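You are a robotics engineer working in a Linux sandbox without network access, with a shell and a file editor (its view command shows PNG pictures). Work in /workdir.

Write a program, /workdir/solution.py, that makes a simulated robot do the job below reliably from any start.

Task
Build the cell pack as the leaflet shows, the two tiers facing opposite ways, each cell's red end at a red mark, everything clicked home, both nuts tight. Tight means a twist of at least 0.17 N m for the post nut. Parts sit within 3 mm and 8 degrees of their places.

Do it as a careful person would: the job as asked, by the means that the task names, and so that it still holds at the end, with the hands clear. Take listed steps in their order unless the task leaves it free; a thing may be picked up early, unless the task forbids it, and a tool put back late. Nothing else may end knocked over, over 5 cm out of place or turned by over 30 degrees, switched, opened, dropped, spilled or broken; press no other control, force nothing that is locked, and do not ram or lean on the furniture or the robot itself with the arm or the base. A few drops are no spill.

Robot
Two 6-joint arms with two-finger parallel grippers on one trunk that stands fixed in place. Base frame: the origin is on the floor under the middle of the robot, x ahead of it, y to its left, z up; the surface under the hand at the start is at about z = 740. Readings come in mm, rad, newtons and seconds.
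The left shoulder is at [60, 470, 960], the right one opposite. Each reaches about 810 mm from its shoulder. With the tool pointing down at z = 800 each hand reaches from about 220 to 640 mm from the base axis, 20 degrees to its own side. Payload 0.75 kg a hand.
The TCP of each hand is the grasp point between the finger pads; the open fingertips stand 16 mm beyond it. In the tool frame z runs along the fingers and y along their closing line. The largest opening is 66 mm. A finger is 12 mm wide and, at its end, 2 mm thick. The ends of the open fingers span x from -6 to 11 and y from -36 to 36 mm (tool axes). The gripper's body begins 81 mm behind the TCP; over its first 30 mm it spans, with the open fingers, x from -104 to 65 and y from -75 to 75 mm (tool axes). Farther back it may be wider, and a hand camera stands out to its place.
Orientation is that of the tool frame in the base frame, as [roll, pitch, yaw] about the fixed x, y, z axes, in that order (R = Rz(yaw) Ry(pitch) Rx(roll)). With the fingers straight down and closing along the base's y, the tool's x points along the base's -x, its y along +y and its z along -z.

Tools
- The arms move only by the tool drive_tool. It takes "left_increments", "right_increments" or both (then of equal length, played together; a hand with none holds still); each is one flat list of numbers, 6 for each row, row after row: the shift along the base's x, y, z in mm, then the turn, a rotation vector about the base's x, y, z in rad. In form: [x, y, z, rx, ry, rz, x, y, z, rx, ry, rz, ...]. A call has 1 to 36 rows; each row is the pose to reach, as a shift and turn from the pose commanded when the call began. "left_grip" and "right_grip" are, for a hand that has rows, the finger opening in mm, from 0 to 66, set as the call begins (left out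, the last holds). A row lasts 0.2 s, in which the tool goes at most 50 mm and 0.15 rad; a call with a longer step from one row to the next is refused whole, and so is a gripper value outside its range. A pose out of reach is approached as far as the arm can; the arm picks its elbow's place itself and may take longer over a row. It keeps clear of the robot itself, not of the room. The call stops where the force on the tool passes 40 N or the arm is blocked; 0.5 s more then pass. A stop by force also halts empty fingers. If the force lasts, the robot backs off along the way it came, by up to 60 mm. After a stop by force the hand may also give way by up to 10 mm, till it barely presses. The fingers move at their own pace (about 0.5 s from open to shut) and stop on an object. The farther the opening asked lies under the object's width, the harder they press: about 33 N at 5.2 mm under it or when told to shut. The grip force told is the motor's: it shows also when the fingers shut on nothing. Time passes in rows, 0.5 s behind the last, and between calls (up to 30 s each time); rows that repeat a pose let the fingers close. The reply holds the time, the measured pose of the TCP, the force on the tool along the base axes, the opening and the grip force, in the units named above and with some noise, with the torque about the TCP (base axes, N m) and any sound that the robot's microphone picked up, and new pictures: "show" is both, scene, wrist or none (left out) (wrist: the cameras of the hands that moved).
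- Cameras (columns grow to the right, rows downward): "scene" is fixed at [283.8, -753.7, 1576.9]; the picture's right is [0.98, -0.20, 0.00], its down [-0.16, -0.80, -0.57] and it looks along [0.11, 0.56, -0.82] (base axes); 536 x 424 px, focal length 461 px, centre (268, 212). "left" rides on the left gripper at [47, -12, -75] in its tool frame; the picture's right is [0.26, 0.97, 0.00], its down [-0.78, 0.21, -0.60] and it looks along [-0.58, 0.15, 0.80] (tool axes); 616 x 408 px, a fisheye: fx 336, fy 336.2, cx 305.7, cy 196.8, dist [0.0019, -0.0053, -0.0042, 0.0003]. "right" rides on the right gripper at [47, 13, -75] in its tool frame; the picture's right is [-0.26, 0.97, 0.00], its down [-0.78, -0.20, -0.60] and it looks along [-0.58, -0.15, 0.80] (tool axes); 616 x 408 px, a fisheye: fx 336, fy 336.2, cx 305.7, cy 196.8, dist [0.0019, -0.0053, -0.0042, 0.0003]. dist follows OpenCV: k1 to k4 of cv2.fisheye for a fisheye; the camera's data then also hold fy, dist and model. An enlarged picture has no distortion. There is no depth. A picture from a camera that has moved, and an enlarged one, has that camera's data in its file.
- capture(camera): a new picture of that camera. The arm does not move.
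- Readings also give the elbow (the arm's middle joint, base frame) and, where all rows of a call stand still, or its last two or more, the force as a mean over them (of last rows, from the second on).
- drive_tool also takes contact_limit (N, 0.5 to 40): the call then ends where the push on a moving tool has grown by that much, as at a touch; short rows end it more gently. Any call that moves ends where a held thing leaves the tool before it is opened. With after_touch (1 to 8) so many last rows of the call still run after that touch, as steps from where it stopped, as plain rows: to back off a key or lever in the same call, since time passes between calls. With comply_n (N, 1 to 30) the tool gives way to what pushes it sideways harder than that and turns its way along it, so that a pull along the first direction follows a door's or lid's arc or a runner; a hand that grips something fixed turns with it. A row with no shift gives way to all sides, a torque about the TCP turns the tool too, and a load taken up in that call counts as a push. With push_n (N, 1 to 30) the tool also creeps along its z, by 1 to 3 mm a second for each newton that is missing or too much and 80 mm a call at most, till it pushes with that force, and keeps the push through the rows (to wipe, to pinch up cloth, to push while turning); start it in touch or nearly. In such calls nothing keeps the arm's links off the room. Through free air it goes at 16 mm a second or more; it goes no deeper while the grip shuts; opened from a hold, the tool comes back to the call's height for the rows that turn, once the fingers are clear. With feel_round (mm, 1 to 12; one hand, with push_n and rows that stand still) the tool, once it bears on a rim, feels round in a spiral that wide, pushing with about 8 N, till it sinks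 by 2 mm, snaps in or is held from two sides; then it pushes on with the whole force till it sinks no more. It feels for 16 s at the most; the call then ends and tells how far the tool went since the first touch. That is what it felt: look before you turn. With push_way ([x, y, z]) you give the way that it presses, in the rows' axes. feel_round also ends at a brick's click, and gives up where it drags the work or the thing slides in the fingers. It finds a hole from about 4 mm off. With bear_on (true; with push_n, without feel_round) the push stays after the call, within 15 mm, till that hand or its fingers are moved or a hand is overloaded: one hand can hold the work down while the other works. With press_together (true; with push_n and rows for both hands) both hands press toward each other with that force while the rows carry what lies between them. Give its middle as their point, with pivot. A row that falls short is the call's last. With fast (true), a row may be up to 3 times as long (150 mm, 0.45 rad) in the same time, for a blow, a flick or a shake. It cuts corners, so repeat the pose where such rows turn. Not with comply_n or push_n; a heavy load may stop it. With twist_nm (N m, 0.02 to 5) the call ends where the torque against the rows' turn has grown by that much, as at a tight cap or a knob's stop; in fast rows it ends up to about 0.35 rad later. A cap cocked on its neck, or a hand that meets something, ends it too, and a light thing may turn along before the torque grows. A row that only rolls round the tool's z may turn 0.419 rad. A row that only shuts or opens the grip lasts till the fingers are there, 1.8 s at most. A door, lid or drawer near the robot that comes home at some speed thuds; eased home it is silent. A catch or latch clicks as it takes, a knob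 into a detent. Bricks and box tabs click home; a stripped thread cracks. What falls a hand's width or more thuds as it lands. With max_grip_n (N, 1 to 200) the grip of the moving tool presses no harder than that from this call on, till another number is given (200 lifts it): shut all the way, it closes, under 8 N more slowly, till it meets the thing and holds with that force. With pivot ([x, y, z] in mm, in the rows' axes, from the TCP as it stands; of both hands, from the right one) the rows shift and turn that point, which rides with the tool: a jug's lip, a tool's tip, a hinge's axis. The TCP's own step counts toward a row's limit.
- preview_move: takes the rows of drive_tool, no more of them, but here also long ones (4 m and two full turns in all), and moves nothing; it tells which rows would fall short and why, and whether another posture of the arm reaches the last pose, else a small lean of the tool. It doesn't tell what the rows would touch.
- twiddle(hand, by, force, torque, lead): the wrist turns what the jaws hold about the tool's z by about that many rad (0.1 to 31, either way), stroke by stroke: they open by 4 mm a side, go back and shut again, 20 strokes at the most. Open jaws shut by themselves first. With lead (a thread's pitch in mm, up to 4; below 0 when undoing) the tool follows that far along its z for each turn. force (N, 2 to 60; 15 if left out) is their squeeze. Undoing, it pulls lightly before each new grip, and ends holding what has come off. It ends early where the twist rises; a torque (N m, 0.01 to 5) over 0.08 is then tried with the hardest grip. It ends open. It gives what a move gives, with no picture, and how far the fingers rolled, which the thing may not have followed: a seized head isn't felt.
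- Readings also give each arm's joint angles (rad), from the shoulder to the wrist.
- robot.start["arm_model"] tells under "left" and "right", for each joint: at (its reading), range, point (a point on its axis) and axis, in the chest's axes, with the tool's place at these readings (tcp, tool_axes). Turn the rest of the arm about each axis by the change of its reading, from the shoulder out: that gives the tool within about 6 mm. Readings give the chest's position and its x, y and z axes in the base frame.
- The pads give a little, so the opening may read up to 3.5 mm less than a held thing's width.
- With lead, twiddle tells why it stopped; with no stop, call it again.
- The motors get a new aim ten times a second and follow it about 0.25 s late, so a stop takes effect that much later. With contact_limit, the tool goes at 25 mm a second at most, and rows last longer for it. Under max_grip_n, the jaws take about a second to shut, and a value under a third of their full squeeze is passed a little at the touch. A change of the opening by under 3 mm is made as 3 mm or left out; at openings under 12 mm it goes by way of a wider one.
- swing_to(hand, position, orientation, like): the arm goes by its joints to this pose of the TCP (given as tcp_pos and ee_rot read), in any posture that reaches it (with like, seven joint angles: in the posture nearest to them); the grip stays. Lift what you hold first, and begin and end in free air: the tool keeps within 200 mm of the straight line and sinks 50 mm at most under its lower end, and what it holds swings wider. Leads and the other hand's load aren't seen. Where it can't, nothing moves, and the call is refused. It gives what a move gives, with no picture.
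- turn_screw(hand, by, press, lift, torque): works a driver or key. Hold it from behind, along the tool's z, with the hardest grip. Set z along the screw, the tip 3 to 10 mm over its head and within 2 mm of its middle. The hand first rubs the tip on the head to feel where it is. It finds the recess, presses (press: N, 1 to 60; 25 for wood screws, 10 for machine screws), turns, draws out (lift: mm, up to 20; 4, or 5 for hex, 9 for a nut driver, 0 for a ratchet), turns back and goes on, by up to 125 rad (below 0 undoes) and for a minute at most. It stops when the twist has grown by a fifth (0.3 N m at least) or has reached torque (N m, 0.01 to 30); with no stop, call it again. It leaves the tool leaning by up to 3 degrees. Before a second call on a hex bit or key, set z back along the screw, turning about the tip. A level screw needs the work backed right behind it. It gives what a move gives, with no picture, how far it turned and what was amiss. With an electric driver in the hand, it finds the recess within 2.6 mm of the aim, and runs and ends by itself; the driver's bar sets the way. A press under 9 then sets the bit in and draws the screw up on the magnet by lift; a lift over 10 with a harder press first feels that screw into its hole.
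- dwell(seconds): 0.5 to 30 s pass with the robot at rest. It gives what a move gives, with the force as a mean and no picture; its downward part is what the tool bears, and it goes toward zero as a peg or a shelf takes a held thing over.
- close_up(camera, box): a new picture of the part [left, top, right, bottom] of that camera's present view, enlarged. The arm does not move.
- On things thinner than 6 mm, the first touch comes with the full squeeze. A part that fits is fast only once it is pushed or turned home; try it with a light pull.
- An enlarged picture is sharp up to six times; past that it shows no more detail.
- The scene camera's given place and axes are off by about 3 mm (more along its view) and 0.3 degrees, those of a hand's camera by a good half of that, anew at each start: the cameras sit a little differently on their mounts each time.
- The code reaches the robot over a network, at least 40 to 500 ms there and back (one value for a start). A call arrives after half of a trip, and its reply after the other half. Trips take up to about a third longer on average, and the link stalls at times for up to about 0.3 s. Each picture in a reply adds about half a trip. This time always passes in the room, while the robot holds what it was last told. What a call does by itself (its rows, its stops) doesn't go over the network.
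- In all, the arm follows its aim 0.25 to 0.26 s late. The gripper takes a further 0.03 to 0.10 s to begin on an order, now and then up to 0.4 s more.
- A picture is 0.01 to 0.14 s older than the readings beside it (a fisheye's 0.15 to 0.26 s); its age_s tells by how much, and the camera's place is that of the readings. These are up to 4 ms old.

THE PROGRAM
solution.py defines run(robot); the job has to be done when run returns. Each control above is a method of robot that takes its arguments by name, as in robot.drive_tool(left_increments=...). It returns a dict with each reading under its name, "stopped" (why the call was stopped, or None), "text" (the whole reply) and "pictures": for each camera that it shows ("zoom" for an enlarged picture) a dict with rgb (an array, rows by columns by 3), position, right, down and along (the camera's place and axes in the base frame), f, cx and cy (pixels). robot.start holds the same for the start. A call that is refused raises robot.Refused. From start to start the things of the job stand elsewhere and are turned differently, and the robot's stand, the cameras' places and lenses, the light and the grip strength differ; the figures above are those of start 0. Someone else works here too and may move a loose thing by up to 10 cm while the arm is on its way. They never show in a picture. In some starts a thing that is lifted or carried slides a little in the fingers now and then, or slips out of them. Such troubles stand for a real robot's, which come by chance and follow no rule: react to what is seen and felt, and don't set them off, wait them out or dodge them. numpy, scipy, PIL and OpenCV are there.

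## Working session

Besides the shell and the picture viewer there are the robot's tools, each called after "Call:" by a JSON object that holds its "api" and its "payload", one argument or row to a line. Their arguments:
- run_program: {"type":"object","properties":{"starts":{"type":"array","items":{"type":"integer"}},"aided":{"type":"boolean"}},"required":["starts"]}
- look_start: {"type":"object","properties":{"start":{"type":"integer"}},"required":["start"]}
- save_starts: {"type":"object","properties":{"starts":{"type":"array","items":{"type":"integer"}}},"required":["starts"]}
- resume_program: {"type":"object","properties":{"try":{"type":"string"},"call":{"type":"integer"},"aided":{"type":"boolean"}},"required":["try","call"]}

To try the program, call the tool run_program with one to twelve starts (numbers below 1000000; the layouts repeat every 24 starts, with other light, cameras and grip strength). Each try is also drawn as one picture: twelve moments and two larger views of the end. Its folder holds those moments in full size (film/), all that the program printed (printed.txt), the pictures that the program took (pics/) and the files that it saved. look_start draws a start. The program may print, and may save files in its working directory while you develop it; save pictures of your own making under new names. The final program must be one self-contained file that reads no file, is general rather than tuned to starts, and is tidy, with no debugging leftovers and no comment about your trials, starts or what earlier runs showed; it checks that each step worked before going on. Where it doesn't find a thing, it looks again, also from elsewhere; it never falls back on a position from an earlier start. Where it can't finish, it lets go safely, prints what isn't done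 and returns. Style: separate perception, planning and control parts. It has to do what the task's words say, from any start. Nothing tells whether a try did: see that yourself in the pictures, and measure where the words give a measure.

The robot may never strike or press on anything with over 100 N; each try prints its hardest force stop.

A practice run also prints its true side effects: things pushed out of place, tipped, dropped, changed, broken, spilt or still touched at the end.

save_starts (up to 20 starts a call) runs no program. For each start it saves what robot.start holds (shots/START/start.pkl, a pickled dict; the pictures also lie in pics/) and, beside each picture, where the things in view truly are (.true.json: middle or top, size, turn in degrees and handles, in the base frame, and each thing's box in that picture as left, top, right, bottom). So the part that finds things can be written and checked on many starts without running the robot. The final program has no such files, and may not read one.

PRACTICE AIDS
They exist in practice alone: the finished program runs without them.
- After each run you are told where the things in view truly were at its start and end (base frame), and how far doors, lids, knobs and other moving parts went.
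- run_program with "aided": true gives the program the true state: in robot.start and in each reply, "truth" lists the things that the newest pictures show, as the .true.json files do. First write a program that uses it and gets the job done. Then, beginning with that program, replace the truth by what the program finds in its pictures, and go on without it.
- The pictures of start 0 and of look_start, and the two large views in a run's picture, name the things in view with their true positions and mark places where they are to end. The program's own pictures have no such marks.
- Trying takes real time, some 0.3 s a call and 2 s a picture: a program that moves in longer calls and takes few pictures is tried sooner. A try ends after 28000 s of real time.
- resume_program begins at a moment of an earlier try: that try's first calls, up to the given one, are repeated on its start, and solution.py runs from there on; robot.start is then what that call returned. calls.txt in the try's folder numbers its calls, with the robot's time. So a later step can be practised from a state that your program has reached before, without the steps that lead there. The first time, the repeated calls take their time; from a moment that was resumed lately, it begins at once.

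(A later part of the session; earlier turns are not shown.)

```bash
cd /workdir; cat src/e_*.py src/f_*.py
```

```text
# =====================================================================================
# What is known of the room
# =====================================================================================

class Thing:
    """A part and its pose. It has a `seat` once it is in the pack, and a `landmark` while it serves the calibration."""

    def __init__(self, kind, place):
        self.kind, self.place = kind, place
        self.landmark, self.seat, self.held, self.evidence = None, None, False, 0.0

    @property
    def loose(self):
        return not (self.seat or self.held)

    @property
    def middle(self):
        return apply(self.place, self.kind.shape[0].middle)


class Relief:
    """The heights of the room's surfaces on a grid of 1 mm."""

    CORNER, SIZE = np.array([150, -800]), np.array([620, 1600])
    # For the fingertips, the shanks and the hand's body: the least room beside and under them, and what is ample.
    TIGHT, AMPLE, TRAVEL = ((1, 0.2), (3, 1), (11, 4)), ((4, 0.2), (7, 5), (20, 12)), ((14, 14), (16, 14), (24, 14))

    def __init__(self, bodies):
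        self.layers = {0: np.zeros(self.SIZE, np.float32)}
        for solids, place in bodies:
            for solid in solids:
                self.add(solid, place)

    def add(self, solid, place):
        outline = apply(place, solid.points)[:, :2] - self.CORNER
        low, high = (np.clip(v, 0, self.SIZE).astype(int) for v in (np.ceil(outline.min(0)), outline.max(0) + 1))
        xs, ys = (np.arange(low[k], high[k], dtype=np.float32) + self.CORNER[k] - np.float32(place[k, 3]) for k in (0, 1))
        top, bottom = np.float32(np.inf), np.float32(-np.inf)
        for (a, b, c), d in zip(solid.planes[:, :3] @ place[:3, :3].T, solid.planes[:, 3]):
            level = np.add.outer(np.float32(a) * xs + np.float32(d), np.float32(b) * ys) / np.float32(-c if abs(c) > 1e-5 else -1e-5)
            top, bottom = (top, np.maximum(bottom, level)) if c < -1e-5 else (np.minimum(top, level), bottom)
        window = self.layers[0][low[0]:high[0], low[1]:high[1]]
        np.maximum(window, np.where(top >= bottom, top + np.float32(place[2, 3]), 0), out=window)

    def height(self, points, radius=0):
        """The highest surface within a radius of each point, or with a radius below 0 the lowest."""
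        if radius not in self.layers:
            spread = cv2.dilate if radius > 0 else cv2.erode
            self.layers[radius] = spread(self.layers[0], np.ones((2 * abs(radius) + 1,) * 2, np.uint8))
        rows, columns = (np.clip(points[..., k] - (self.CORNER[k] - 0.5), 0, self.SIZE[k] - 1).astype(np.intp) for k in (0, 1))
        return self.layers[radius][rows, columns]

    def room(self, tools, clouds, margins):
        """For each pose of the tool, by how much the clouds of points on it could sink before one lacks its margins."""
        least = np.full(len(tools), np.inf)
        for cloud, (beside, under) in zip(clouds, margins):
            for k in range(0, len(tools), 200):
                some = tools[k:k + 200].astype(np.float32)
                points = cloud.astype(np.float32) @ some[:, :3, :3].transpose(0, 2, 1) + some[:, None, :3, 3]
                least[k:k + 200] = np.minimum(least[k:k + 200], (points[..., 2] - self.height(points, beside)).min(1) - under)
        return least


class World:
    def __init__(self):
        self.things = []
        self.unseen = [([box((150, 770), (-800, 800), (TABLE_Z, 822), GROUND)], np.eye(4))]

    def add(self, kind, place):
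        self.things.append(Thing(kind, place))
        return self.things[-1]

    def all(self, kind):
        return [thing for thing in self.things if thing.kind is kind]

    def the(self, kind):
        return next(iter(self.all(kind)), None)

    def loose(self, kind):
        return [thing for thing in self.all(kind) if thing.loose]

    def complete(self):
        return all(len(self.all(kind)) >= count for kind, count in STOCK.items())

    def pack(self):
        """The base and all that has been put into it."""
        return [self.the(BASE)] + [thing for thing in self.things if thing.seat]

    def move_pack(self, place):
        for thing in self.pack():
            thing.place = place @ thing.seat.home if thing.seat else place

    def bodies(self, without=()):
        return [(thing.kind.shape, thing.place) for thing in self.things if thing not in without]

    def relief(self, without=(), reserved=()):
        return Relief(self.bodies(without) + self.unseen + list(reserved) + [(SURROUNDINGS, mat.place) for mat in self.all(MAT)])


# =====================================================================================
# Perception: finding the parts
# =====================================================================================

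class HandPicture(Picture):
    """A picture of a hand's camera, whose pose follows the arm's calibration."""

    def __init__(self, data, arm, q, gap):
        super().__init__(data)
        self.arm, self.q, self.gap = arm, q, gap
        self.recalibrate()

    def recalibrate(self):
        self.tool = self.arm.true_pose(self.q)
        self.camera = self.tool @ self.arm.mount()
        self.screens = [(finger_shape(self.gap), inv(self.arm.mount()))]


class Finder:
    """Keeps the world and the arms' calibration in step with the pictures."""

    def __init__(self, world, arms):
        self.world, self.calibration = world, Calibration(arms)

    def sight_fingers(self, picture):
        """Learn from the fingertips in a picture how the camera sits on the hand."""
        picture.screens = []
        fit = fit_shape([picture], fingertip_shape(picture.gap), picture.tool, [2, 2, 2, 0.004, 0.004, 0.004], spacing=4)
        if fit.share > 0.5:
            fit.place, turn = inv(picture.tool) @ fit.place, np.kron(np.eye(2), picture.tool[:3, :3])
            fit.information = turn.T @ fit.information @ turn
            self.calibration.add_sighting(picture.arm, None, picture.arm.mount(), fit, None)
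            self.calibration.solve(1)
        picture.recalibrate()

    def fit_level(self, picture, thing, reach=None):
        """Fit one of the large level parts, where it is expected or within a reach (along x and y) of that."""
        shape, others, guesses = thing.kind.shape, self.world.bodies(without=[thing]), [thing.place]
        if reach is not None:
            top = thing.place[2, 3] + (7 if thing.kind is DECK else 24)
            strips = int(reach[1] / 70) + 1
            guesses = [search_shape(picture, shape, shift(y=reach[1] * (2 * k + 1 - strips) / strips) @ thing.place, top, (70, 125),
                                    (reach[0], reach[1] / strips), np.arange(-1, 2) * 3 * DEG, 2.0)[1] for k in range(strips)]
        fits = [fit_shape([picture], shape, guess, [10, 10, 10, 0.07, 0.07, 0.07], others, 4 if reach is None else 6) for guess in guesses]
        best = max(fits, key=lambda fit: fit.share * min(fit.count, 100))
        best = fit_shape([picture], shape, best.place, [10, 10, 10, 0.07, 0.07, 0.07], others, 2)
        return best if best.share > 0.6 and best.count > 60 else None

    def sight(self, picture, thing, reach=None):
        """Measure a large level part and improve the calibration by it. Returns its pose as this picture has it, or None."""
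        fit = self.fit_level(picture, thing, reach)
        if fit is None:
            return None
        seen = inv(picture.camera) @ fit.place
        if thing.landmark is None:
            thing.landmark = self.calibration.add_place(flat(*fit.place[:2, 3], thing.place[2, 3], heading(fit.place[:, 0])))
        self.calibration.add_sighting(picture.arm, picture.q, picture.camera, fit, thing.landmark)
        self.calibration.solve(2)
        for other in self.world.things:
            if other.landmark is not None:
                other.place = self.calibration.places[other.landmark]
        picture.recalibrate()
        return picture.camera @ seen

    def ground(self, points):
        """The level of the mat or the table under points."""
        x, y, _ = np.moveaxis(apply(inv(self.world.the(MAT).place), points), -1, 0)
        return np.where((MAT_SPAN[0][0] < x) & (x < MAT_SPAN[0][1]) & (np.abs(y) < MAT_SPAN[1][1]), MAT_Z, TABLE_Z)[()]

    def on_table(self, points, margin=0):
        x, y, _ = np.moveaxis(apply(inv(self.world.the(MAT).place), points), -1, 0)
        return (x > TABLE_SPAN[0][0] - margin) & (x < MAT_SPAN[0][1]) & (np.abs(y) < TABLE_SPAN[1][1]) & ((y > -440) | (x < -20))

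    def neighbours(self, point, without=()):
        """The bodies that may hide something at a point or lie behind it."""
        return [(thing.kind.shape, thing.place) for thing in self.world.things if thing not in without
                and thing.kind is not COVER and np.linalg.norm(thing.middle - point) < 80 + thing.kind.shape[0].radius]

    def refit(self, picture, kind, place, without=(), reach=3.0, height_doubt=1.0):
        """Fit a small part near a pose. The fit's share is lessened where the part's tint is missing."""
        others = self.neighbours(place[:3, 3], without)
        fit = fit_shape([picture], kind.shape, place, [5, 5, height_doubt, 0.15, 0.15, 0.15], others, reach, spacing=5)
        fit.share *= min(1.0, 1.3 * self.tinted_share(picture, kind, fit.place, others)[0])
        return fit

    def measure(self, picture, thing):
        """Fit a small part in an enlarged picture, which also tells its height and how it leans."""
        def fitted(place):
            for reach in (4, 1.5):
                fit = self.refit(picture, kind, self.grounded(picture, kind, place), [thing], reach, 4)
                place = fit.place
            return fit

        def variants(place, steps):
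            middle = apply(place, kind.shape[0].middle)
            return [shift(*middle + step[:3]) @ spin(step[3:]) @ shift(*-middle) @ place for step in steps]

        def best_of(places):
            return max(map(fitted, places), key=lambda fit: fit.share)

        kind, sight = thing.kind, thing.middle - picture.camera[:3, 3]
        steps = np.vstack([np.r_[sight * 8 / sight[2], 0, 0, 0], np.eye(6)[3:] * 0.45])
        best = fitted(thing.place)
        if best.share < kind.convincing + 0.1 and kind.tints:
            best = best_of([best.place, self.identify(picture, kind, picture.pixels(thing.middle), [thing]).place])
        for _ in range(3):
            if kind in (YELLOW_FUSE, GREEN_FUSE):
                best = best_of([best.place] + variants(best.place, [np.r_[0, 0, 0, np.pi * best.place[:3, 0]]]))
            if best.share > kind.convincing + 0.1:
                break
            before, best = best, best_of([best.place] + variants(best.place, np.vstack([steps, -steps])))
            if best.share < before.share + 0.03:
                break
        return best

    def grounded(self, picture, kind, place):
        """A pose moved along the line of sight till the part neither floats nor lies under the ground."""
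        points, sight = apply(place, kind.skin), place[:3, 3] - picture.camera[:3, 3]
        above = (points[:, 2] - self.ground(points)).min()
        return shift(*sight * (np.clip(above, -2, 4) - above) / sight[2]) @ place

    def tinted_share(self, picture, kind, place, others):
        """Of each coloured piece of a part, the least share that has its tint where it shows, and the least share that shows."""
        view, tinted, showing = inv(picture.camera), 1.0, 1.0
        for solid, core, tint in zip(kind.shape, kind.cores, kind.tints):
            pixels = picture.pixels(apply(place, core))
            rays = picture.rays(pixels)
            depth, colour, _ = cast([(kind.shape, view @ place)], rays)
            shows = picture.inside(pixels, 3) & (cast(picture.screens + [(solids, view @ at) for solids, at in others], rays)[0] > depth - 3)
            own, showing = shows & (colour == solid.colour).all(1), min(showing, shows.mean())
            if own.mean() > 0.25:
                tinted = min(tinted, float(tints(picture.sample(pixels[own], picture.rgb)[None])[..., tint].mean()))
        return tinted, showing

    def identify(self, picture, kind, pixel, without=()):
        """The best fit of a kind of part to the patch of colour at a pixel."""
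        ground = self.ground(picture.on_level(pixel, MAT_Z + 10))
        point = picture.on_level(pixel, ground + 10)
        nearby = [body for body in self.neighbours(point, without) if body[0] is not MAT.shape]
        size, fits = kind.shape[0].radius + 14, []
        for rest in kind.rests:
            yaws = [0] if kind is NUT else np.arange(0, 360, 15) * DEG
            guess = search_shape(picture, kind.shape, shift(*point[:2], ground) @ rest, ground + 10, (size, size), (22, 22), yaws, 1.5, nearby)[1]
            middle = apply(guess, kind.shape[0].middle)
            for turn in (0,) if kind in (NUT, CELL) else (0, np.pi):
                fits.append(self.refit(picture, kind, flat(*middle, turn) @ shift(*-middle) @ guess, without))
                fits[-1].share *= 1 if rest is kind.rests[0] else 0.9
        best = max(fits, key=lambda fit: fit.share)
        return self.refit(picture, kind, best.place, without, 1.5)

    def recheck(self, picture, thing):
        """A new fit of a known small part, or None if too little of it shows."""
        if picture.scale(thing.middle) < 0.9 or self.tinted_share(picture, thing.kind, thing.place, self.neighbours(thing.middle, [thing]))[1] < 0.6:
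            return None
        fit = self.refit(picture, thing.kind, thing.place, [thing])
        if fit.share < 0.7:
            again = self.refit(picture, thing.kind, self.refit(picture, thing.kind, thing.place, [thing], 8.0).place, [thing])
            fit = again if again.share > fit.share else fit
        return fit

    def crowded(self, kind, place):
        """Whether a part would be inside another one."""
        return any(solid.distance(apply(inv(at) @ place, kind.cores[0])).min() < 0
                   for solids, at in self.neighbours(place[:3, 3]) if solids is not MAT.shape for solid in solids)

    def discover(self, picture, free):
        """Yield the kind and fit of each coloured part that lies on the free pixels."""
        tint = tints(picture.rgb)
        pixels = np.argwhere(free & (tint.max(2) > 0.5))[:, ::-1]
        points = picture.on_level(pixels, MAT_Z + 5)
        usable = pixels[picture.clear(pixels) & self.on_table(points, 30) & (np.linalg.norm(points - picture.camera[:3, 3], axis=1) < 380)]
        free = np.zeros_like(free)
        free[usable[:, 1], usable[:, 0]] = True
        for kinds in ((CELL,), (PLUG,), (GREEN_FUSE,), (YELLOW_FUSE, NUT)):
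            while True:
                _, labels, sizes, middles = cv2.connectedComponentsWithStats((free & (tint[..., kinds[0].tints[0]] > 0.5)).astype(np.uint8))
                k = 1 + sizes[1:, 4].argmax() if len(sizes) > 1 else 0
                if not k or sizes[k, 4] < (300 if CELL in kinds else 110) * picture.scale(picture.on_level(middles[k], MAT_Z)) ** 2:
                    break
                fit, kind = max(((self.identify(picture, kind, middles[k]), kind) for kind in kinds), key=lambda pair: pair[0].share)
                covered = picture.silhouette(kind.shape, fit.place, 3.0)
                if fit.share > 0.55 and self.tinted_share(picture, kind, fit.place, [])[1] > 0.6 and (covered & (labels == k)).any():
                    yield kind, fit
                    free &= ~covered
                else:
                    free &= labels != k

    def scan(self, picture):
        """Refit the coloured loose parts that a picture shows, add those that are new and forget those that are gone."""
        world, free, doubtful = self.world, np.ones((picture.height, picture.width), bool), []
        for thing in list(world.things):
            fit = self.recheck(picture, thing) if thing.kind.tints and thing.loose else None
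            if fit is not None and fit.share < 0.5:
                doubtful.append(thing)
                world.things.remove(thing)
            elif thing.kind not in (MAT, COVER):
                free &= ~picture.silhouette(thing.kind.shape, thing.place if fit is None else fit.place, 3.0)
                if fit is not None and fit.share * fit.count > 0.7 * thing.evidence:
                    thing.place, thing.evidence = fit.place, fit.share * fit.count
        for kind, fit in self.discover(picture, free):
            if not self.crowded(kind, fit.place):
                same = [old for old in doubtful if old.kind is kind and np.linalg.norm(old.place[:3, 3] - fit.place[:3, 3]) < 30]
                thing = doubtful.pop(doubtful.index(same[0])) if same else Thing(kind, fit.place)
                thing.place, thing.evidence = fit.place, fit.share * fit.count
                world.things.append(thing)
        for thing in doubtful:
            if not self.crowded(thing.kind, thing.place) and self.tinted_share(picture, thing.kind, thing.place, self.neighbours(thing.middle))[0] > 0.3:
                world.things.append(thing)

    def track_pack(self, picture, reach=4.0):
        """Measure where the pack stands. Returns whether it was found."""
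        pack = self.world.pack()
        shape = BASE.shape + [solid for thing in pack[1:] if thing.kind is not COVER for solid in thing.seat.shape]
        others, place = self.world.bodies(without=pack), pack[0].place
        fit = Fit(flat(*place[:2, 3], MAT_Z, heading(place[:, 0])))
        for limit, spread in ((reach, [5, 5, 1, 0.005, 0.005, 0.03]), (1.5, [2, 2, 2, 0.01, 0.01, 0.02])):
            fit = fit_shape([picture], shape, fit.place, spread, others, limit)
        if fit.share > 0.5 and fit.count > 40:
            self.world.move_pack(fit.place)
            return True
        return False

    def fit_held(self, picture, thing):
        """Fit the part that is between the fingers: it can only have slid and turned in their plane."""
        others, axes, best = self.neighbours(thing.middle, [thing]), picture.tool[:3, :3], Fit(thing.place)
        for slid, turned in ((0, 0), (4, 0), (8, 0), (2, 0.2), (2, -0.2)):
            about = shift(*apply(picture.tool, TIP))
            fit = Fit(shift(z=-slid) @ about @ spin(axes[:, 1] * turned) @ inv(about) @ thing.place)
            for reach in (4, 1.5):
                fit = fit_shape([picture], thing.kind.shape, fit.place, [2, 1, 1, 0.03, 0.1, 0.03], others, reach, 5, axes)
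            best = max(best, fit, key=lambda one: one.share)
            if best.share > thing.kind.convincing + 0.1:
                break
        return best

    def open_side(self, picture, cover):
        """Light through the cover's open side crosses one wall only. Returns how much bluer it is through its top than through its foot."""
        view, (width, length, height) = inv(picture.camera), COVER_SIZE
        pixels = corners(np.arange(0, picture.width, 4), np.arange(0, picture.height, 4), [0])[:, :2]
        rays, rgb = picture.rays(pixels), picture.sample(pixels, cv2.blur(picture.rgb, (5, 5))) + 1.0
        behind = cast(picture.screens + [(solids, view @ at) for solids, at in self.world.bodies([cover])], rays)[1]

        def through(solids):
            return np.isfinite(cast([(solids, view @ cover.place)], rays)[0])

        def face(z, inset):
            return through([mark(around(0, width - inset), around(0, length - inset), z, SMOKE)])

        blue = np.full(len(pixels), np.nan)
        for ground in (MAT_BLUE, WOOD):
            over = (behind == ground).all(1)
            if (over & ~through(COVER.shape)).sum() > 100:
                tint = np.log(rgb[:, 2] / rgb[:, 0])
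                blue[over] = tint[over] - np.median(tint[over & ~through(COVER.shape)])
        foot, top = (blue[face(z, 6) & ~face(height - z, 0) & np.isfinite(blue)] for z in (0, height))
        squarely = abs(unit(cover.middle - picture.camera[:3, 3]) @ cover.place[:3, 2])
        return ramp(squarely, 0.25, 0.5) * (np.quantile(top, 0.75) - np.quantile(foot, 0.75)) if min(len(foot), len(top)) > 40 else 0.0

    def search_cover(self, pictures, middle, reach):
        """The likeliest poses of the clear cover within a reach of a point: where its top's and its foot's outlines show together."""
        step, mat, masks = 1.5, self.world.the(MAT), []
        xs, ys = (middle[k] + np.arange(-reach[k] - 50, reach[k] + 50, step) for k in (0, 1))
        for picture in pictures:
            pixels = np.stack(np.meshgrid(np.arange(0, picture.width, 4), np.arange(0, picture.height, 4)), -1)
            shown = picture.clear(pixels) & self.on_table(picture.on_level(pixels, TABLE_Z), -4)
            shown = cv2.erode(cv2.resize(shown.astype(np.uint8), (picture.width, picture.height)), np.ones((9, 9), np.uint8)) > 0
            for thing in self.world.things:
                if thing.kind is not COVER:
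                    shown &= ~picture.silhouette(thing.kind.shape[2:] if thing is mat else thing.kind.shape, thing.place, 3.5)
            masks.append(shown)

        @lru_cache(maxsize=None)
        def field(level):
            grid = np.stack(np.broadcast_arrays(xs[:, None], ys, level), -1)
            fields, worths = zip(*(edge_field(picture, shown, grid) for picture, shown in zip(pictures, masks)))
            return sum(fields) / (sum(worths) + 0.7)[..., None]

        found = []
        for rest in COVER.rests[:2] + COVER.rests[3:]:
            sizes = np.abs(rest[:3, :3]) @ COVER_SIZE
            for ground in (MAT_Z, TABLE_Z):
                both, best = field(ground + sizes[2]) + 0.7 * field(ground), (-1, None)
                for yaw in np.arange(0, 180, 4) * DEG:
                    template = outline_template(sizes[:2], yaw, step)
                    match = sum(cv2.filter2D(both[..., k], -1, template[..., k], borderType=cv2.BORDER_CONSTANT) for k in (0, 1))
                    row, column = np.unravel_index(match.argmax(), match.shape)
                    if match[row, column] > best[0]:
                        best = float(match[row, column]), flat(xs[row], ys[column], ground, yaw) @ rest
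                found.append(best)
        return sorted(found, key=lambda pair: -pair[0])
```

```bash
cd /workdir; cat src/g_*.py src/h_*.py
```

```text
# =====================================================================================
# Planning
# =====================================================================================

HOVER = 35.0
ROW_SHIFT, ROW_TURN = 40.0, 0.135


def leaning(yaw, tilt=0.0, towards=0.0):
    """The tool's orientation: turned about the vertical, then tilted to point towards a heading."""
    return rot(np.array([np.sin(towards), -np.cos(towards), 0]) * tilt) @ rot(EZ * yaw) @ DOWN


ORIENTATIONS = np.array([leaning(yaw * DEG, tilt * DEG, towards * DEG) for yaw in range(0, 360, 15)
                         for tilt in range(0, 51, 10) for towards in range(0, 360 if tilt else 1, 30)])


def plan_view(arm, relief, target, wish, distance):
    """Joint angles that bring a point well into the camera's picture, with the tool turned about as wished."""
    camera, off_axis = arm.given_mount[:3, 3], 24 * DEG
    sight = unit(np.array([-np.sin(off_axis), -camera[1] / 150, np.cos(off_axis)]))
    unlike = np.arccos(np.clip((np.einsum('nij,ij->n', ORIENTATIONS, wish) - 1) / 2, -1, 1)) \
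        + 2 * np.arccos(np.clip(ORIENTATIONS[:, :, 2] @ wish[:, 2], -1, 1))
    for far in distance * np.array([1, 1.25, 1.6, 2]):
        tools = poses(target - ORIENTATIONS @ (camera + far * sight), ORIENTATIONS)
        reached = np.flatnonzero(arm.slack(arm.joints(tools, 1)) > 0.08)
        best = reached[np.argsort(unlike[reached])[:150]]
        free = best[relief.room(tools[best], hand_cloud(WIDEST, WIDEST), Relief.TRAVEL) > 10]
        if len(free):
            return arm.joints(tools[free[0]])
    return None


def plan_transit(arm, relief, start, goal, gaps, load=None):
    """Joint angles from start to goal, raised on the way so that the hand and its load (points on the tool) pass over everything."""
    plain = np.linspace(start, goal, 41)
    tools = arm.true_pose(plain)
    clouds = list(hand_cloud(*gaps))
    if load is not None:
        clouds[0] = np.vstack([clouds[0], load])
    lack = np.maximum(-relief.room(tools, clouds, Relief.TRAVEL), 0)
    run = np.linalg.norm(np.diff(tools[:, :3, 3], axis=0), axis=1) + 100 * np.abs(np.diff(plain[:, 3:], axis=0)).max(1)
    run = np.r_[0, np.cumsum(run)]
    tools[:, 2, 3] += (lack - 0.5 * np.abs(run - run[:, None])).max(1)
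    raised = np.clip(plain + wrap(arm.joints(tools) - plain), JOINT_LOW, JOINT_HIGH)
    return np.vstack([start, raised, goal])


def paced(arm, path, pace=1.0):
    """A path cut into rows, at a share of the greatest speed, starting and ending gently."""
    tools = arm.read_pose(path)
    steps = np.array([between(a, b) for a, b in zip(tools, tools[1:])])
    effort = np.maximum(np.linalg.norm(steps[:, :3], axis=1) / ROW_SHIFT, np.linalg.norm(steps[:, 3:], axis=1) / ROW_TURN)
    effort = np.r_[0, np.cumsum(effort + 1e-6)]
    counts = np.arange(1, int(effort[-1] / pace / 0.93) + 4)
    speeds = np.minimum(1, np.minimum(0.4 * counts, 0.3 * counts[::-1] - 0.15))
    return np.stack([np.interp(np.cumsum(speeds) / speeds.sum() * effort[-1], effort, joint) for joint in path.T], 1)


LEANS = np.arange(-45, 46, 7.5) * DEG
GOOD_ENOUGH = 3.0


def raised(places, height):
    return shift(z=height) @ places


@lru_cache(maxsize=None)
def grasps_of(kind):
    """The ways to hold a part: the tool's poses in its frame, the widths between the fingers, and how poor each hold is."""
    grasps = []
    for grip in kind.grips:
        for flip, lean, spot, depth in product((0, np.pi), LEANS, grip.spots, grip.depths):
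            turn, tip = rot(EY * lean) @ rot(EZ * flip) @ DOWN, np.array([spot, 0, 5 * abs(np.sin(lean)) - depth])
            grasps.append((grip.frame @ pose(tip - turn @ [grip.centre, 0, TIP[2]], turn), grip.width,
                           0.02 * abs(spot) + 0.15 * (grip.depths[0] - depth)))
    return [np.array(column) for column in zip(*grasps)]


def reach_costs(arm, tools, rise=HOVER):
    """How awkward each pose of the tool is for the arm and its camera; inf where the arm can't come down to it."""
    tilt = np.arccos(np.clip(-tools[:, 2, 2], -1, 1))
    costs, some = np.full(len(tools), np.inf), np.flatnonzero(tilt < 68 * DEG)
    low, high = arm.joints(tools[some], 1), arm.joints(raised(tools[some], rise), 1)
    slack = np.minimum(arm.slack(low), arm.slack(high)) - (np.abs(low - high).max(1) > 1)
    grazing = np.arccos(np.clip(tools[some, 2, :3] @ unit(arm.given_mount[:3, 3] - TIP), -1, 1))
    costs[some] = np.where(slack > 0.03, tilt[some] ** 2 + 2 * ramp(slack, 0.35, 0) ** 2 + ramp(grazing, 45 * DEG, 90 * DEG), np.inf)
    return costs


class Stances:
    """For each grasp of a part at a pose, with one arm: its cost, the best twin of that pose, the fingers' opening and the lift needed.

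    The fingers open by one of `spreads` (mm, cost) beyond the part's width; the part may stay up to `give` above the pose.
    """

    PICKING, PUTTING = ((12, 0.0), (6, 0.8)), ((3.5, 0.0),)

    def __init__(self, arm, relief, kind, place, spreads, give=0.0, rise=HOVER, wanted=True):
        grasps, widths, _ = grasps_of(kind)
        twins = place @ kind.twins
        twin, grasp = np.nonzero(np.broadcast_to(wanted, (len(twins), len(grasps))))
        tools = twins[twin] @ grasps[grasp]
        reach = reach_costs(arm, tools, rise) + 3 * tools[:, 2, 1] ** 2
        table = np.full((len(spreads), len(twins), len(grasps), 2), np.inf)
        for width, (k, (spread, penalty)) in product(set(widths), enumerate(spreads)):
            some = np.flatnonzero(np.isfinite(reach) & (widths[grasp] == width))
            clouds = hand_cloud(width, width + spread)
            lift = np.maximum(-relief.room(tools[some], clouds, Relief.TIGHT), 0)
            some, lift = some[lift <= give], lift[lift <= give]
            cramped = np.clip(-relief.room(tools[some], clouds, Relief.AMPLE) - lift, 0, 10)
            table[k, twin[some], grasp[some]] = np.stack([reach[some] + penalty + 0.15 * cramped + 0.15 * lift, lift], 1)
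        spread, twin = np.divmod(table[..., 0].reshape(-1, len(grasps)).argmin(0), len(twins))
        self.arm, self.kind, self.twins, self.openings = arm, kind, kind.twins[twin], widths + np.array(spreads)[spread, 0]
        self.costs, self.lifts = table[spread, twin, np.arange(len(grasps))].T
        self.place = place


class Transfer:
    """The best way for one arm to take a part from one stance to another."""

    def __init__(self, pick, put):
        grasps, widths, flaws = grasps_of(pick.kind)
        costs = pick.costs + put.costs + flaws
        k = costs.argmin()
        self.arm, self.cost, self.number, self.grasp, self.width = pick.arm, costs[k], k, grasps[k], widths[k]
        self.pick_twin, self.opening, self.goal, self.put_twin = pick.twins[k], pick.openings[k], put.place, put.twins[k]
        self.seat = None


def cheapest(plans):
    return min((plan for plan in plans if plan is not None and np.isfinite(plan.cost)), key=lambda plan: plan.cost, default=None)


def pick_stances(arms, relief, thing):
    return [Stances(arm, relief, thing.kind, thing.place, Stances.PICKING, give=1.0) for arm in arms]


def seat_stances(arms, relief, seat, pack):
    upright = np.abs(grasps_of(NUT)[0][:, 2, 2]) > 0.999 if seat.kind is NUT else True
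    return [Stances(arm, relief, seat.kind, pack @ seat.home, Stances.PUTTING, seat.give + 1.0, seat.entry + 25, upright) for arm in arms]


def free_places(relief, kind, rests, near, count):
    """Poses in which a part can rest on level ground with room round it, at a number of spots near a point."""
    spots = corners(np.arange(270, 621, 12), np.arange(-600, 601, 12), [0])
    spots[:, 2] = relief.height(spots)
    spots = spots[np.isin(spots[:, 2].round(), (MAT_Z, TABLE_Z))]
    spots, places = spots[np.argsort(np.linalg.norm(spots[:, :2] - near[:2], axis=1))], []
    for rest in rests:
        turned = poses(np.zeros(3), turns(2, np.arange(0, 360 if kind is not NUT else 1, 30) * DEG))
        feet = thinned(apply(rest, kind.skin) * [1, 1, 0], 10) @ turned[:, :3, :3].transpose(0, 2, 1)
        fits = np.stack([(relief.height(spots[:, None] + foot, 18).max(1) < spots[:, 2] + 0.5)
                         & (relief.height(spots[:, None] + 0.6 * foot, -8).min(1) > spots[:, 2] - 0.5) for foot in feet], 1)
        for _ in range(count):
            left = np.flatnonzero(fits.any(1))
            if len(left):
                k = left[fits[left[:8]].sum(1).argmax()]
                places += list(shift(*spots[k]) @ turned[fits[k]] @ rest)
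                fits[np.linalg.norm(spots - spots[k], axis=1) < 55] = False
    return places


def plan_stopover(picks, puts, relief, kind):
    """The first of two transfers that take a part to its seat by way of a free place."""
    plans = []
    for place in free_places(relief, kind, kind.rests, np.array([370, 0]), 7):
        first = cheapest(Transfer(pick, Stances(pick.arm, relief, kind, place, Stances.PICKING[:1], 1.0, wanted=np.isfinite(pick.costs)))
                         for pick in picks if np.isfinite(pick.costs).any())
        second = first and cheapest(Transfer(Stances(put.arm, relief, kind, place, Stances.PICKING[:1], 1.0, wanted=np.isfinite(put.costs)), put)
                                    for put in puts if np.isfinite(put.costs).any())
        if second:
            first.cost += second.cost
            plans.append(first)
    return cheapest(plans)


def plan_removal(picks, relief, thing):
    """A transfer of a part to a free place nearby."""
    plans = []
    for place in free_places(relief, thing.kind, thing.kind.rests, thing.middle, 5):
        plan = cheapest(Transfer(pick, Stances(pick.arm, relief, thing.kind, place, Stances.PICKING[:1], 1.0, wanted=np.isfinite(pick.costs)))
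                        for pick in picks if np.isfinite(pick.costs).any())
        if plan:
            step = between(thing.place @ plan.pick_twin, place @ plan.put_twin)
            plan.cost += np.linalg.norm(step[:3]) / 300 + 0.3 * np.linalg.norm(step[3:])
            plans.append(plan)
    return cheapest(plans)


def swept_by_base(start, goal, margin):
    """The room that the base takes on its way to a goal, with a margin there."""
    plate = corners((-56.3, 49.7), (-118, 118), (-40, 40))
    return Solid(np.vstack([apply(start, plate), apply(goal, plate + margin * np.sign(plate) * [1, 1, 0])]), GROUND)


def plan_workplace(arms, world):
    """Where to slide the base so that each post is well within reach of an upright hand, and what is in the way of that."""
    base, mat, deck = (world.the(kind) for kind in (BASE, MAT, DECK))
    fixed = np.vstack([apply(mat.place, skin(MAT.shape[2:], 4.0)), apply(deck.place @ shift(y=8), DECK.skin)])
    movable = [(thing, apply(thing.place, thing.kind.skin)) for thing in world.things if thing not in (base, mat, deck)]
    choices = []
    for x, y in product(np.arange(430, 531, 2.5), range(-48, 49, 6)):
        goal = flat(x, y, MAT_Z, heading(mat.place[:, 0]))
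        tools = [pose(apply(goal, (0, arm.sign * POST_Y, POST_TOP + 15)), DOWN) for arm in arms]
        slack = min(arm.joints(tool, 1)[2] - JOINT_LOW[2] for arm, tool in zip(arms, tools))
        spare = swept_by_base(base.place, goal, 0).distance(fixed).min() if slack > -0.2 else 0
        if spare > 0:
            narrow, wide = swept_by_base(base.place, goal, 10), swept_by_base(base.place, goal, 20)
            in_way = [thing for thing, points in movable if (narrow if thing.kind is HOLDER else wide).distance(points).min() < 2]
            choices.append((len(in_way) + 5 * (max(0.45 - slack, 0) / 0.45) ** 2 + 0.5 * ramp(spare, 5, 0) + abs(y) / 40, goal, in_way))
    return min(choices, key=lambda choice: choice[0])[1:] if choices else (None, [])


def plan_push(arm, relief, top, gap, now):
    """The tool's pose in which the fingertips best bear on the point `top`, whose y is their closing line."""
    tools = []
    for flip, lean in product((0, np.pi), LEANS):
        turn = rot(EY * lean) @ rot(EZ * flip) @ DOWN
        corner = TIP + 5 * EX * np.sign(-turn[2, 0]) * (abs(lean) > 0.01)
        tools.append(top @ pose(-turn @ corner, turn))
    tools = np.array(tools)
    costs = reach_costs(arm, tools, 25) + [0.4 * np.linalg.norm(between(now, tool)[3:]) for tool in tools]
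    costs[relief.room(raised(tools, 3), hand_cloud(gap, gap)[1:], Relief.TIGHT[1:]) < 0] = np.inf
    return tools[costs.argmin()] if np.isfinite(costs.min()) else None


# =====================================================================================
# Control
# =====================================================================================

MOST_ROWS = 34
# How far a joint's aim leads it (rad): for each unit of its load, while it slides, and at most while it sticks.
DROOP = np.array([0, -7, -3.8, -40, -42, 0]) / 1000
SLIDING = np.array([2.4, 7, 6, 2.5, 3.4, 3]) / 1000
STICKING = np.array([3.5, 7, 7, 5.5, 5.5, 7]) / 1000
LOADED_FRICTION = np.array([0, 4, 0, 0, 0, 0]) / 1000
STIFFNESS = np.array([240, 240, 230, 40, 40, 40])
SHOULDER = np.eye(6)[1]


class Link:
    """Passes calls to the robot and keeps the newest of each reading."""

    def __init__(self, robot):
        self.robot, self.reply = robot, dict(robot.start)

    def call(self, tool, **arguments):
        self.reply.update({'stopped': None}, **getattr(self.robot, tool)(**arguments))
        return self.reply


class Hand:
    """Moves one arm along paths of joint angles, making up for the joints' friction, and takes its pictures.

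    `held` is the thing between its fingers, and `load` that thing's pose in the tool's frame.
    """

    def __init__(self, link, side):
        self.link, self.side = link, side
        self.lens = Picture(link.reply['pictures'][side])
        self.arm, self.mounts = Arm(side, inv(self.reading) @ self.lens.camera), 1
        self.signs = np.where([1, 0, 0, 1, 0, 1], -self.arm.sign, 1)
        self.aim, self.aim_known = self.balance(self.q), False
        self.held, self.load, self.hold_gap = None, None, 0.0

    def read(self, name):
        return self.link.reply[f'{self.side}_{name}']

    @property
    def reading(self):
        return pose(self.read('tcp_pos'), Rotation.from_euler('xyz', self.read('ee_rot')).as_matrix())

    @property
    def q(self):
        """The joint angles: their own coarse readings, refined by the reading of the tool's pose."""
        coarse = np.delete(self.read('joint angles'), 2) * self.signs
        tool, origins, axes = self.arm.chain(coarse)
        trust = 1 / np.array([0.1] * 3 + [0.001] * 3) ** 2
        rates = np.hstack([np.cross(axes, tool[:3, 3] - origins), axes])
        return coarse + np.linalg.solve(rates * trust @ rates.T + np.eye(6) / 0.0006 ** 2, rates * trust @ between(tool, self.reading))

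    @property
    def tool(self):
        return self.arm.true_pose(self.q)

    @property
    def gap(self):
        return self.read('finger_gap')

    def command(self, aims, grip=None, **options):
        """Send the motors through joint aims, one for each row or as many more as the rows' limits need."""
        rows, last = [], self.aim
        for aim in aims:
            step = between(*self.arm.read_pose(np.array([last, aim])))
            count = int(max(np.linalg.norm(step[:3]) / ROW_SHIFT, np.linalg.norm(step[3:]) / ROW_TURN)) + 1
            rows += list(np.linspace(last, aim, count + 1)[1:])
            last = aim
        if grip is not None:
            options[f'{self.side}_grip'] = float(grip)
        heard = ''
        while rows:
            start = self.arm.read_pose(self.aim)
            steps = [between(start, p) for p in self.arm.read_pose(np.array(rows[:MOST_ROWS]))]
            count = next((k for k, step in enumerate(steps) if np.linalg.norm(step[3:]) > 2.9), len(steps))
            reply = self.link.call('drive_tool', **{f'{self.side}_increments': np.ravel(steps[:count]).tolist()}, **options)
            heard += reply['text']
            if reply['stopped']:
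                self.aim, self.aim_known = self.balance(self.q), False
                break
            self.aim, rows = rows[count - 1], rows[count:]
        return heard

    def balance(self, q):
        """The aim at which the motors just bear the arm's weight."""
        return q + DROOP * self.arm.loads(q)

    def anchor(self):
        """Make the motors' aim known again, by a swing on the spot."""
        if not self.aim_known:
            self.aim, self.aim_known = self.balance(self.q), True
            tool = self.arm.read_pose(self.aim)
            self.link.call('swing_to', hand=self.side, position=tool[:3, 3].tolist(), like=np.insert(self.aim * self.signs, 2, 0).tolist(),
                           orientation=Rotation.from_matrix(tool[:3, :3]).as_euler('xyz').tolist())

    def follow(self, path, rest=0, **options):
        """Go through joint angles, one for each row."""
        at, way, aims = self.q, np.zeros(6), []
        for q in path:
            moves = np.abs(q - at) > 0.001
            way, at = np.where(moves, np.sign(q - at), way), np.where(moves, q, at)
            aims.append(self.balance(q) + way * (SLIDING + LOADED_FRICTION * self.arm.loads(q)))
        return self.command(aims + aims[-1:] * rest, **options)

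    def creep(self, goal, points, share=0.65, rows=2):
        """Lean on the joints, too gently for them to jump, so that points on the tool drift towards a goal pose's."""
        q = self.q
        miss = (apply(goal, points) - apply(self.tool, points)) * [1, 1, 0.3]
        rates = self.arm.rates(q, points) * [1, 1, 0.3]
        wanted = np.einsum('pjk,pk->j', rates, miss) / np.maximum(np.sqrt((rates ** 2).sum((0, 2)) * len(points)), 60)
        self.command([self.balance(q) + share * (STICKING + LOADED_FRICTION * self.arm.loads(q)) * np.clip(wanted / 0.3, -1, 1)] * rows)

    def line(self, goal, speed=8.0, **options):
        """Move the tool straight to a pose, by about `speed` mm in a row."""
        start = self.tool
        step = between(start, goal)
        count = int(max(np.linalg.norm(step[:3]), 100 * np.linalg.norm(step[3:])) / speed) + 2
        shares = np.sin(np.linspace(0, QUARTER, count + 1)[1:]) if count > 2 else (0.5, 1)
        return self.follow(self.arm.joints(np.array([nudge(start, step * share) for share in shares])), **options)

    def miss(self, goal, points):
        """How far points on the tool are from where a goal pose has them: to the side, and in height."""
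        off = apply(self.tool, points) - apply(goal, points)
        return np.linalg.norm(off[:, :2], axis=1).max(), off[:, 2].mean()

    def settle(self, goal, points, tolerance, tries=4):
        """Work points on the tool to within a tolerance of where a goal pose has them."""
        for _ in range(tries):
            aside, above = self.miss(goal, points)
            if max(aside, 0.7 * abs(above)) < tolerance:
                break
            if aside > 3 or abs(above) > 1.5:
                self.follow([self.arm.joints(goal)])
            else:
                self.creep(goal, points)

    def on_arc(self, goal, points):
        """The tool's pose at its present height from which the shoulder alone would lower it to a goal pose."""
        q = self.arm.joints(goal)
        return self.arm.true_pose(q + SHOULDER * self.miss(goal, points)[1] / self.arm.rates(q, points)[:, 1, 2].mean())

    def align(self, goal, points, tolerance, tries=8):
        """Work points on the tool onto the shoulder's arc down to a goal pose. Returns how far they stay off."""
        for _ in range(tries):
            wanted = self.on_arc(goal, points)
            if self.miss(wanted, points)[0] < tolerance:
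                break
            self.creep(wanted, points)
        return self.miss(self.on_arc(goal, points), points)[0]

    def sink(self, depth, points):
        """Lower points on the tool by the shoulder alone, which moves without jumps."""
        q = self.q
        turn = -depth / self.arm.rates(q, points)[:, 1, 2].mean()
        return self.follow([q + SHOULDER * turn * share for share in np.linspace(0, 1, int(depth / 2.5) + 2)[1:]], rest=1)

    def press(self, point, force, rows=6):
        """Push straight down with a point on the tool, and ease off again. Returns what was heard and the lowest pose."""
        q = self.q
        torques = -force * self.arm.rates(q, [point])[0, :, 2] / 1000
        lead = torques / STIFFNESS + np.clip(torques / 0.3, -1, 1) * (SLIDING + LOADED_FRICTION * self.arm.loads(q))
        heard = self.command([self.balance(q) + lead * share for share in np.r_[np.linspace(0, 1, rows + 1)[1:], 1]])
        lowest = self.tool
        self.command(np.linspace(self.aim, self.balance(self.q), 4)[1:])
        return heard, lowest

    def grip(self, opening, **options):
        return self.command([self.aim], grip=opening, **options)

    def picture(self):
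        """A new picture of the hand's camera, taken at rest."""
        for _ in range(3):
            before = self.reading
            self.command([self.aim], show='wrist')
            if np.linalg.norm(between(before, self.reading)[:3]) < 0.8:
                break
        data = self.link.reply['pictures'][self.side]
        self.mounts += 1
        change = between(self.arm.given_mount, inv(self.reading) @ Picture(data).camera)
        self.arm.given_mount = nudge(self.arm.given_mount, change / self.mounts)
        return HandPicture(data, self.arm, self.q, self.gap)

    def close_up(self, point, radius):
        """An enlarged picture of what lies within a radius of a point."""
        seen = apply(inv(self.tool @ self.arm.mount()), point)
        half = np.clip(self.lens.focal[0] * radius / np.linalg.norm(seen), 40, self.lens.height / 2)
        middle = np.clip(self.lens.project(seen), half, np.array([self.lens.width, self.lens.height]) - half)
        data = self.link.call('close_up', camera=self.side, box=[int(v) for v in np.r_[middle - half, middle + half]])['pictures']['zoom']
        return HandPicture(data, self.arm, self.q, self.gap)
```

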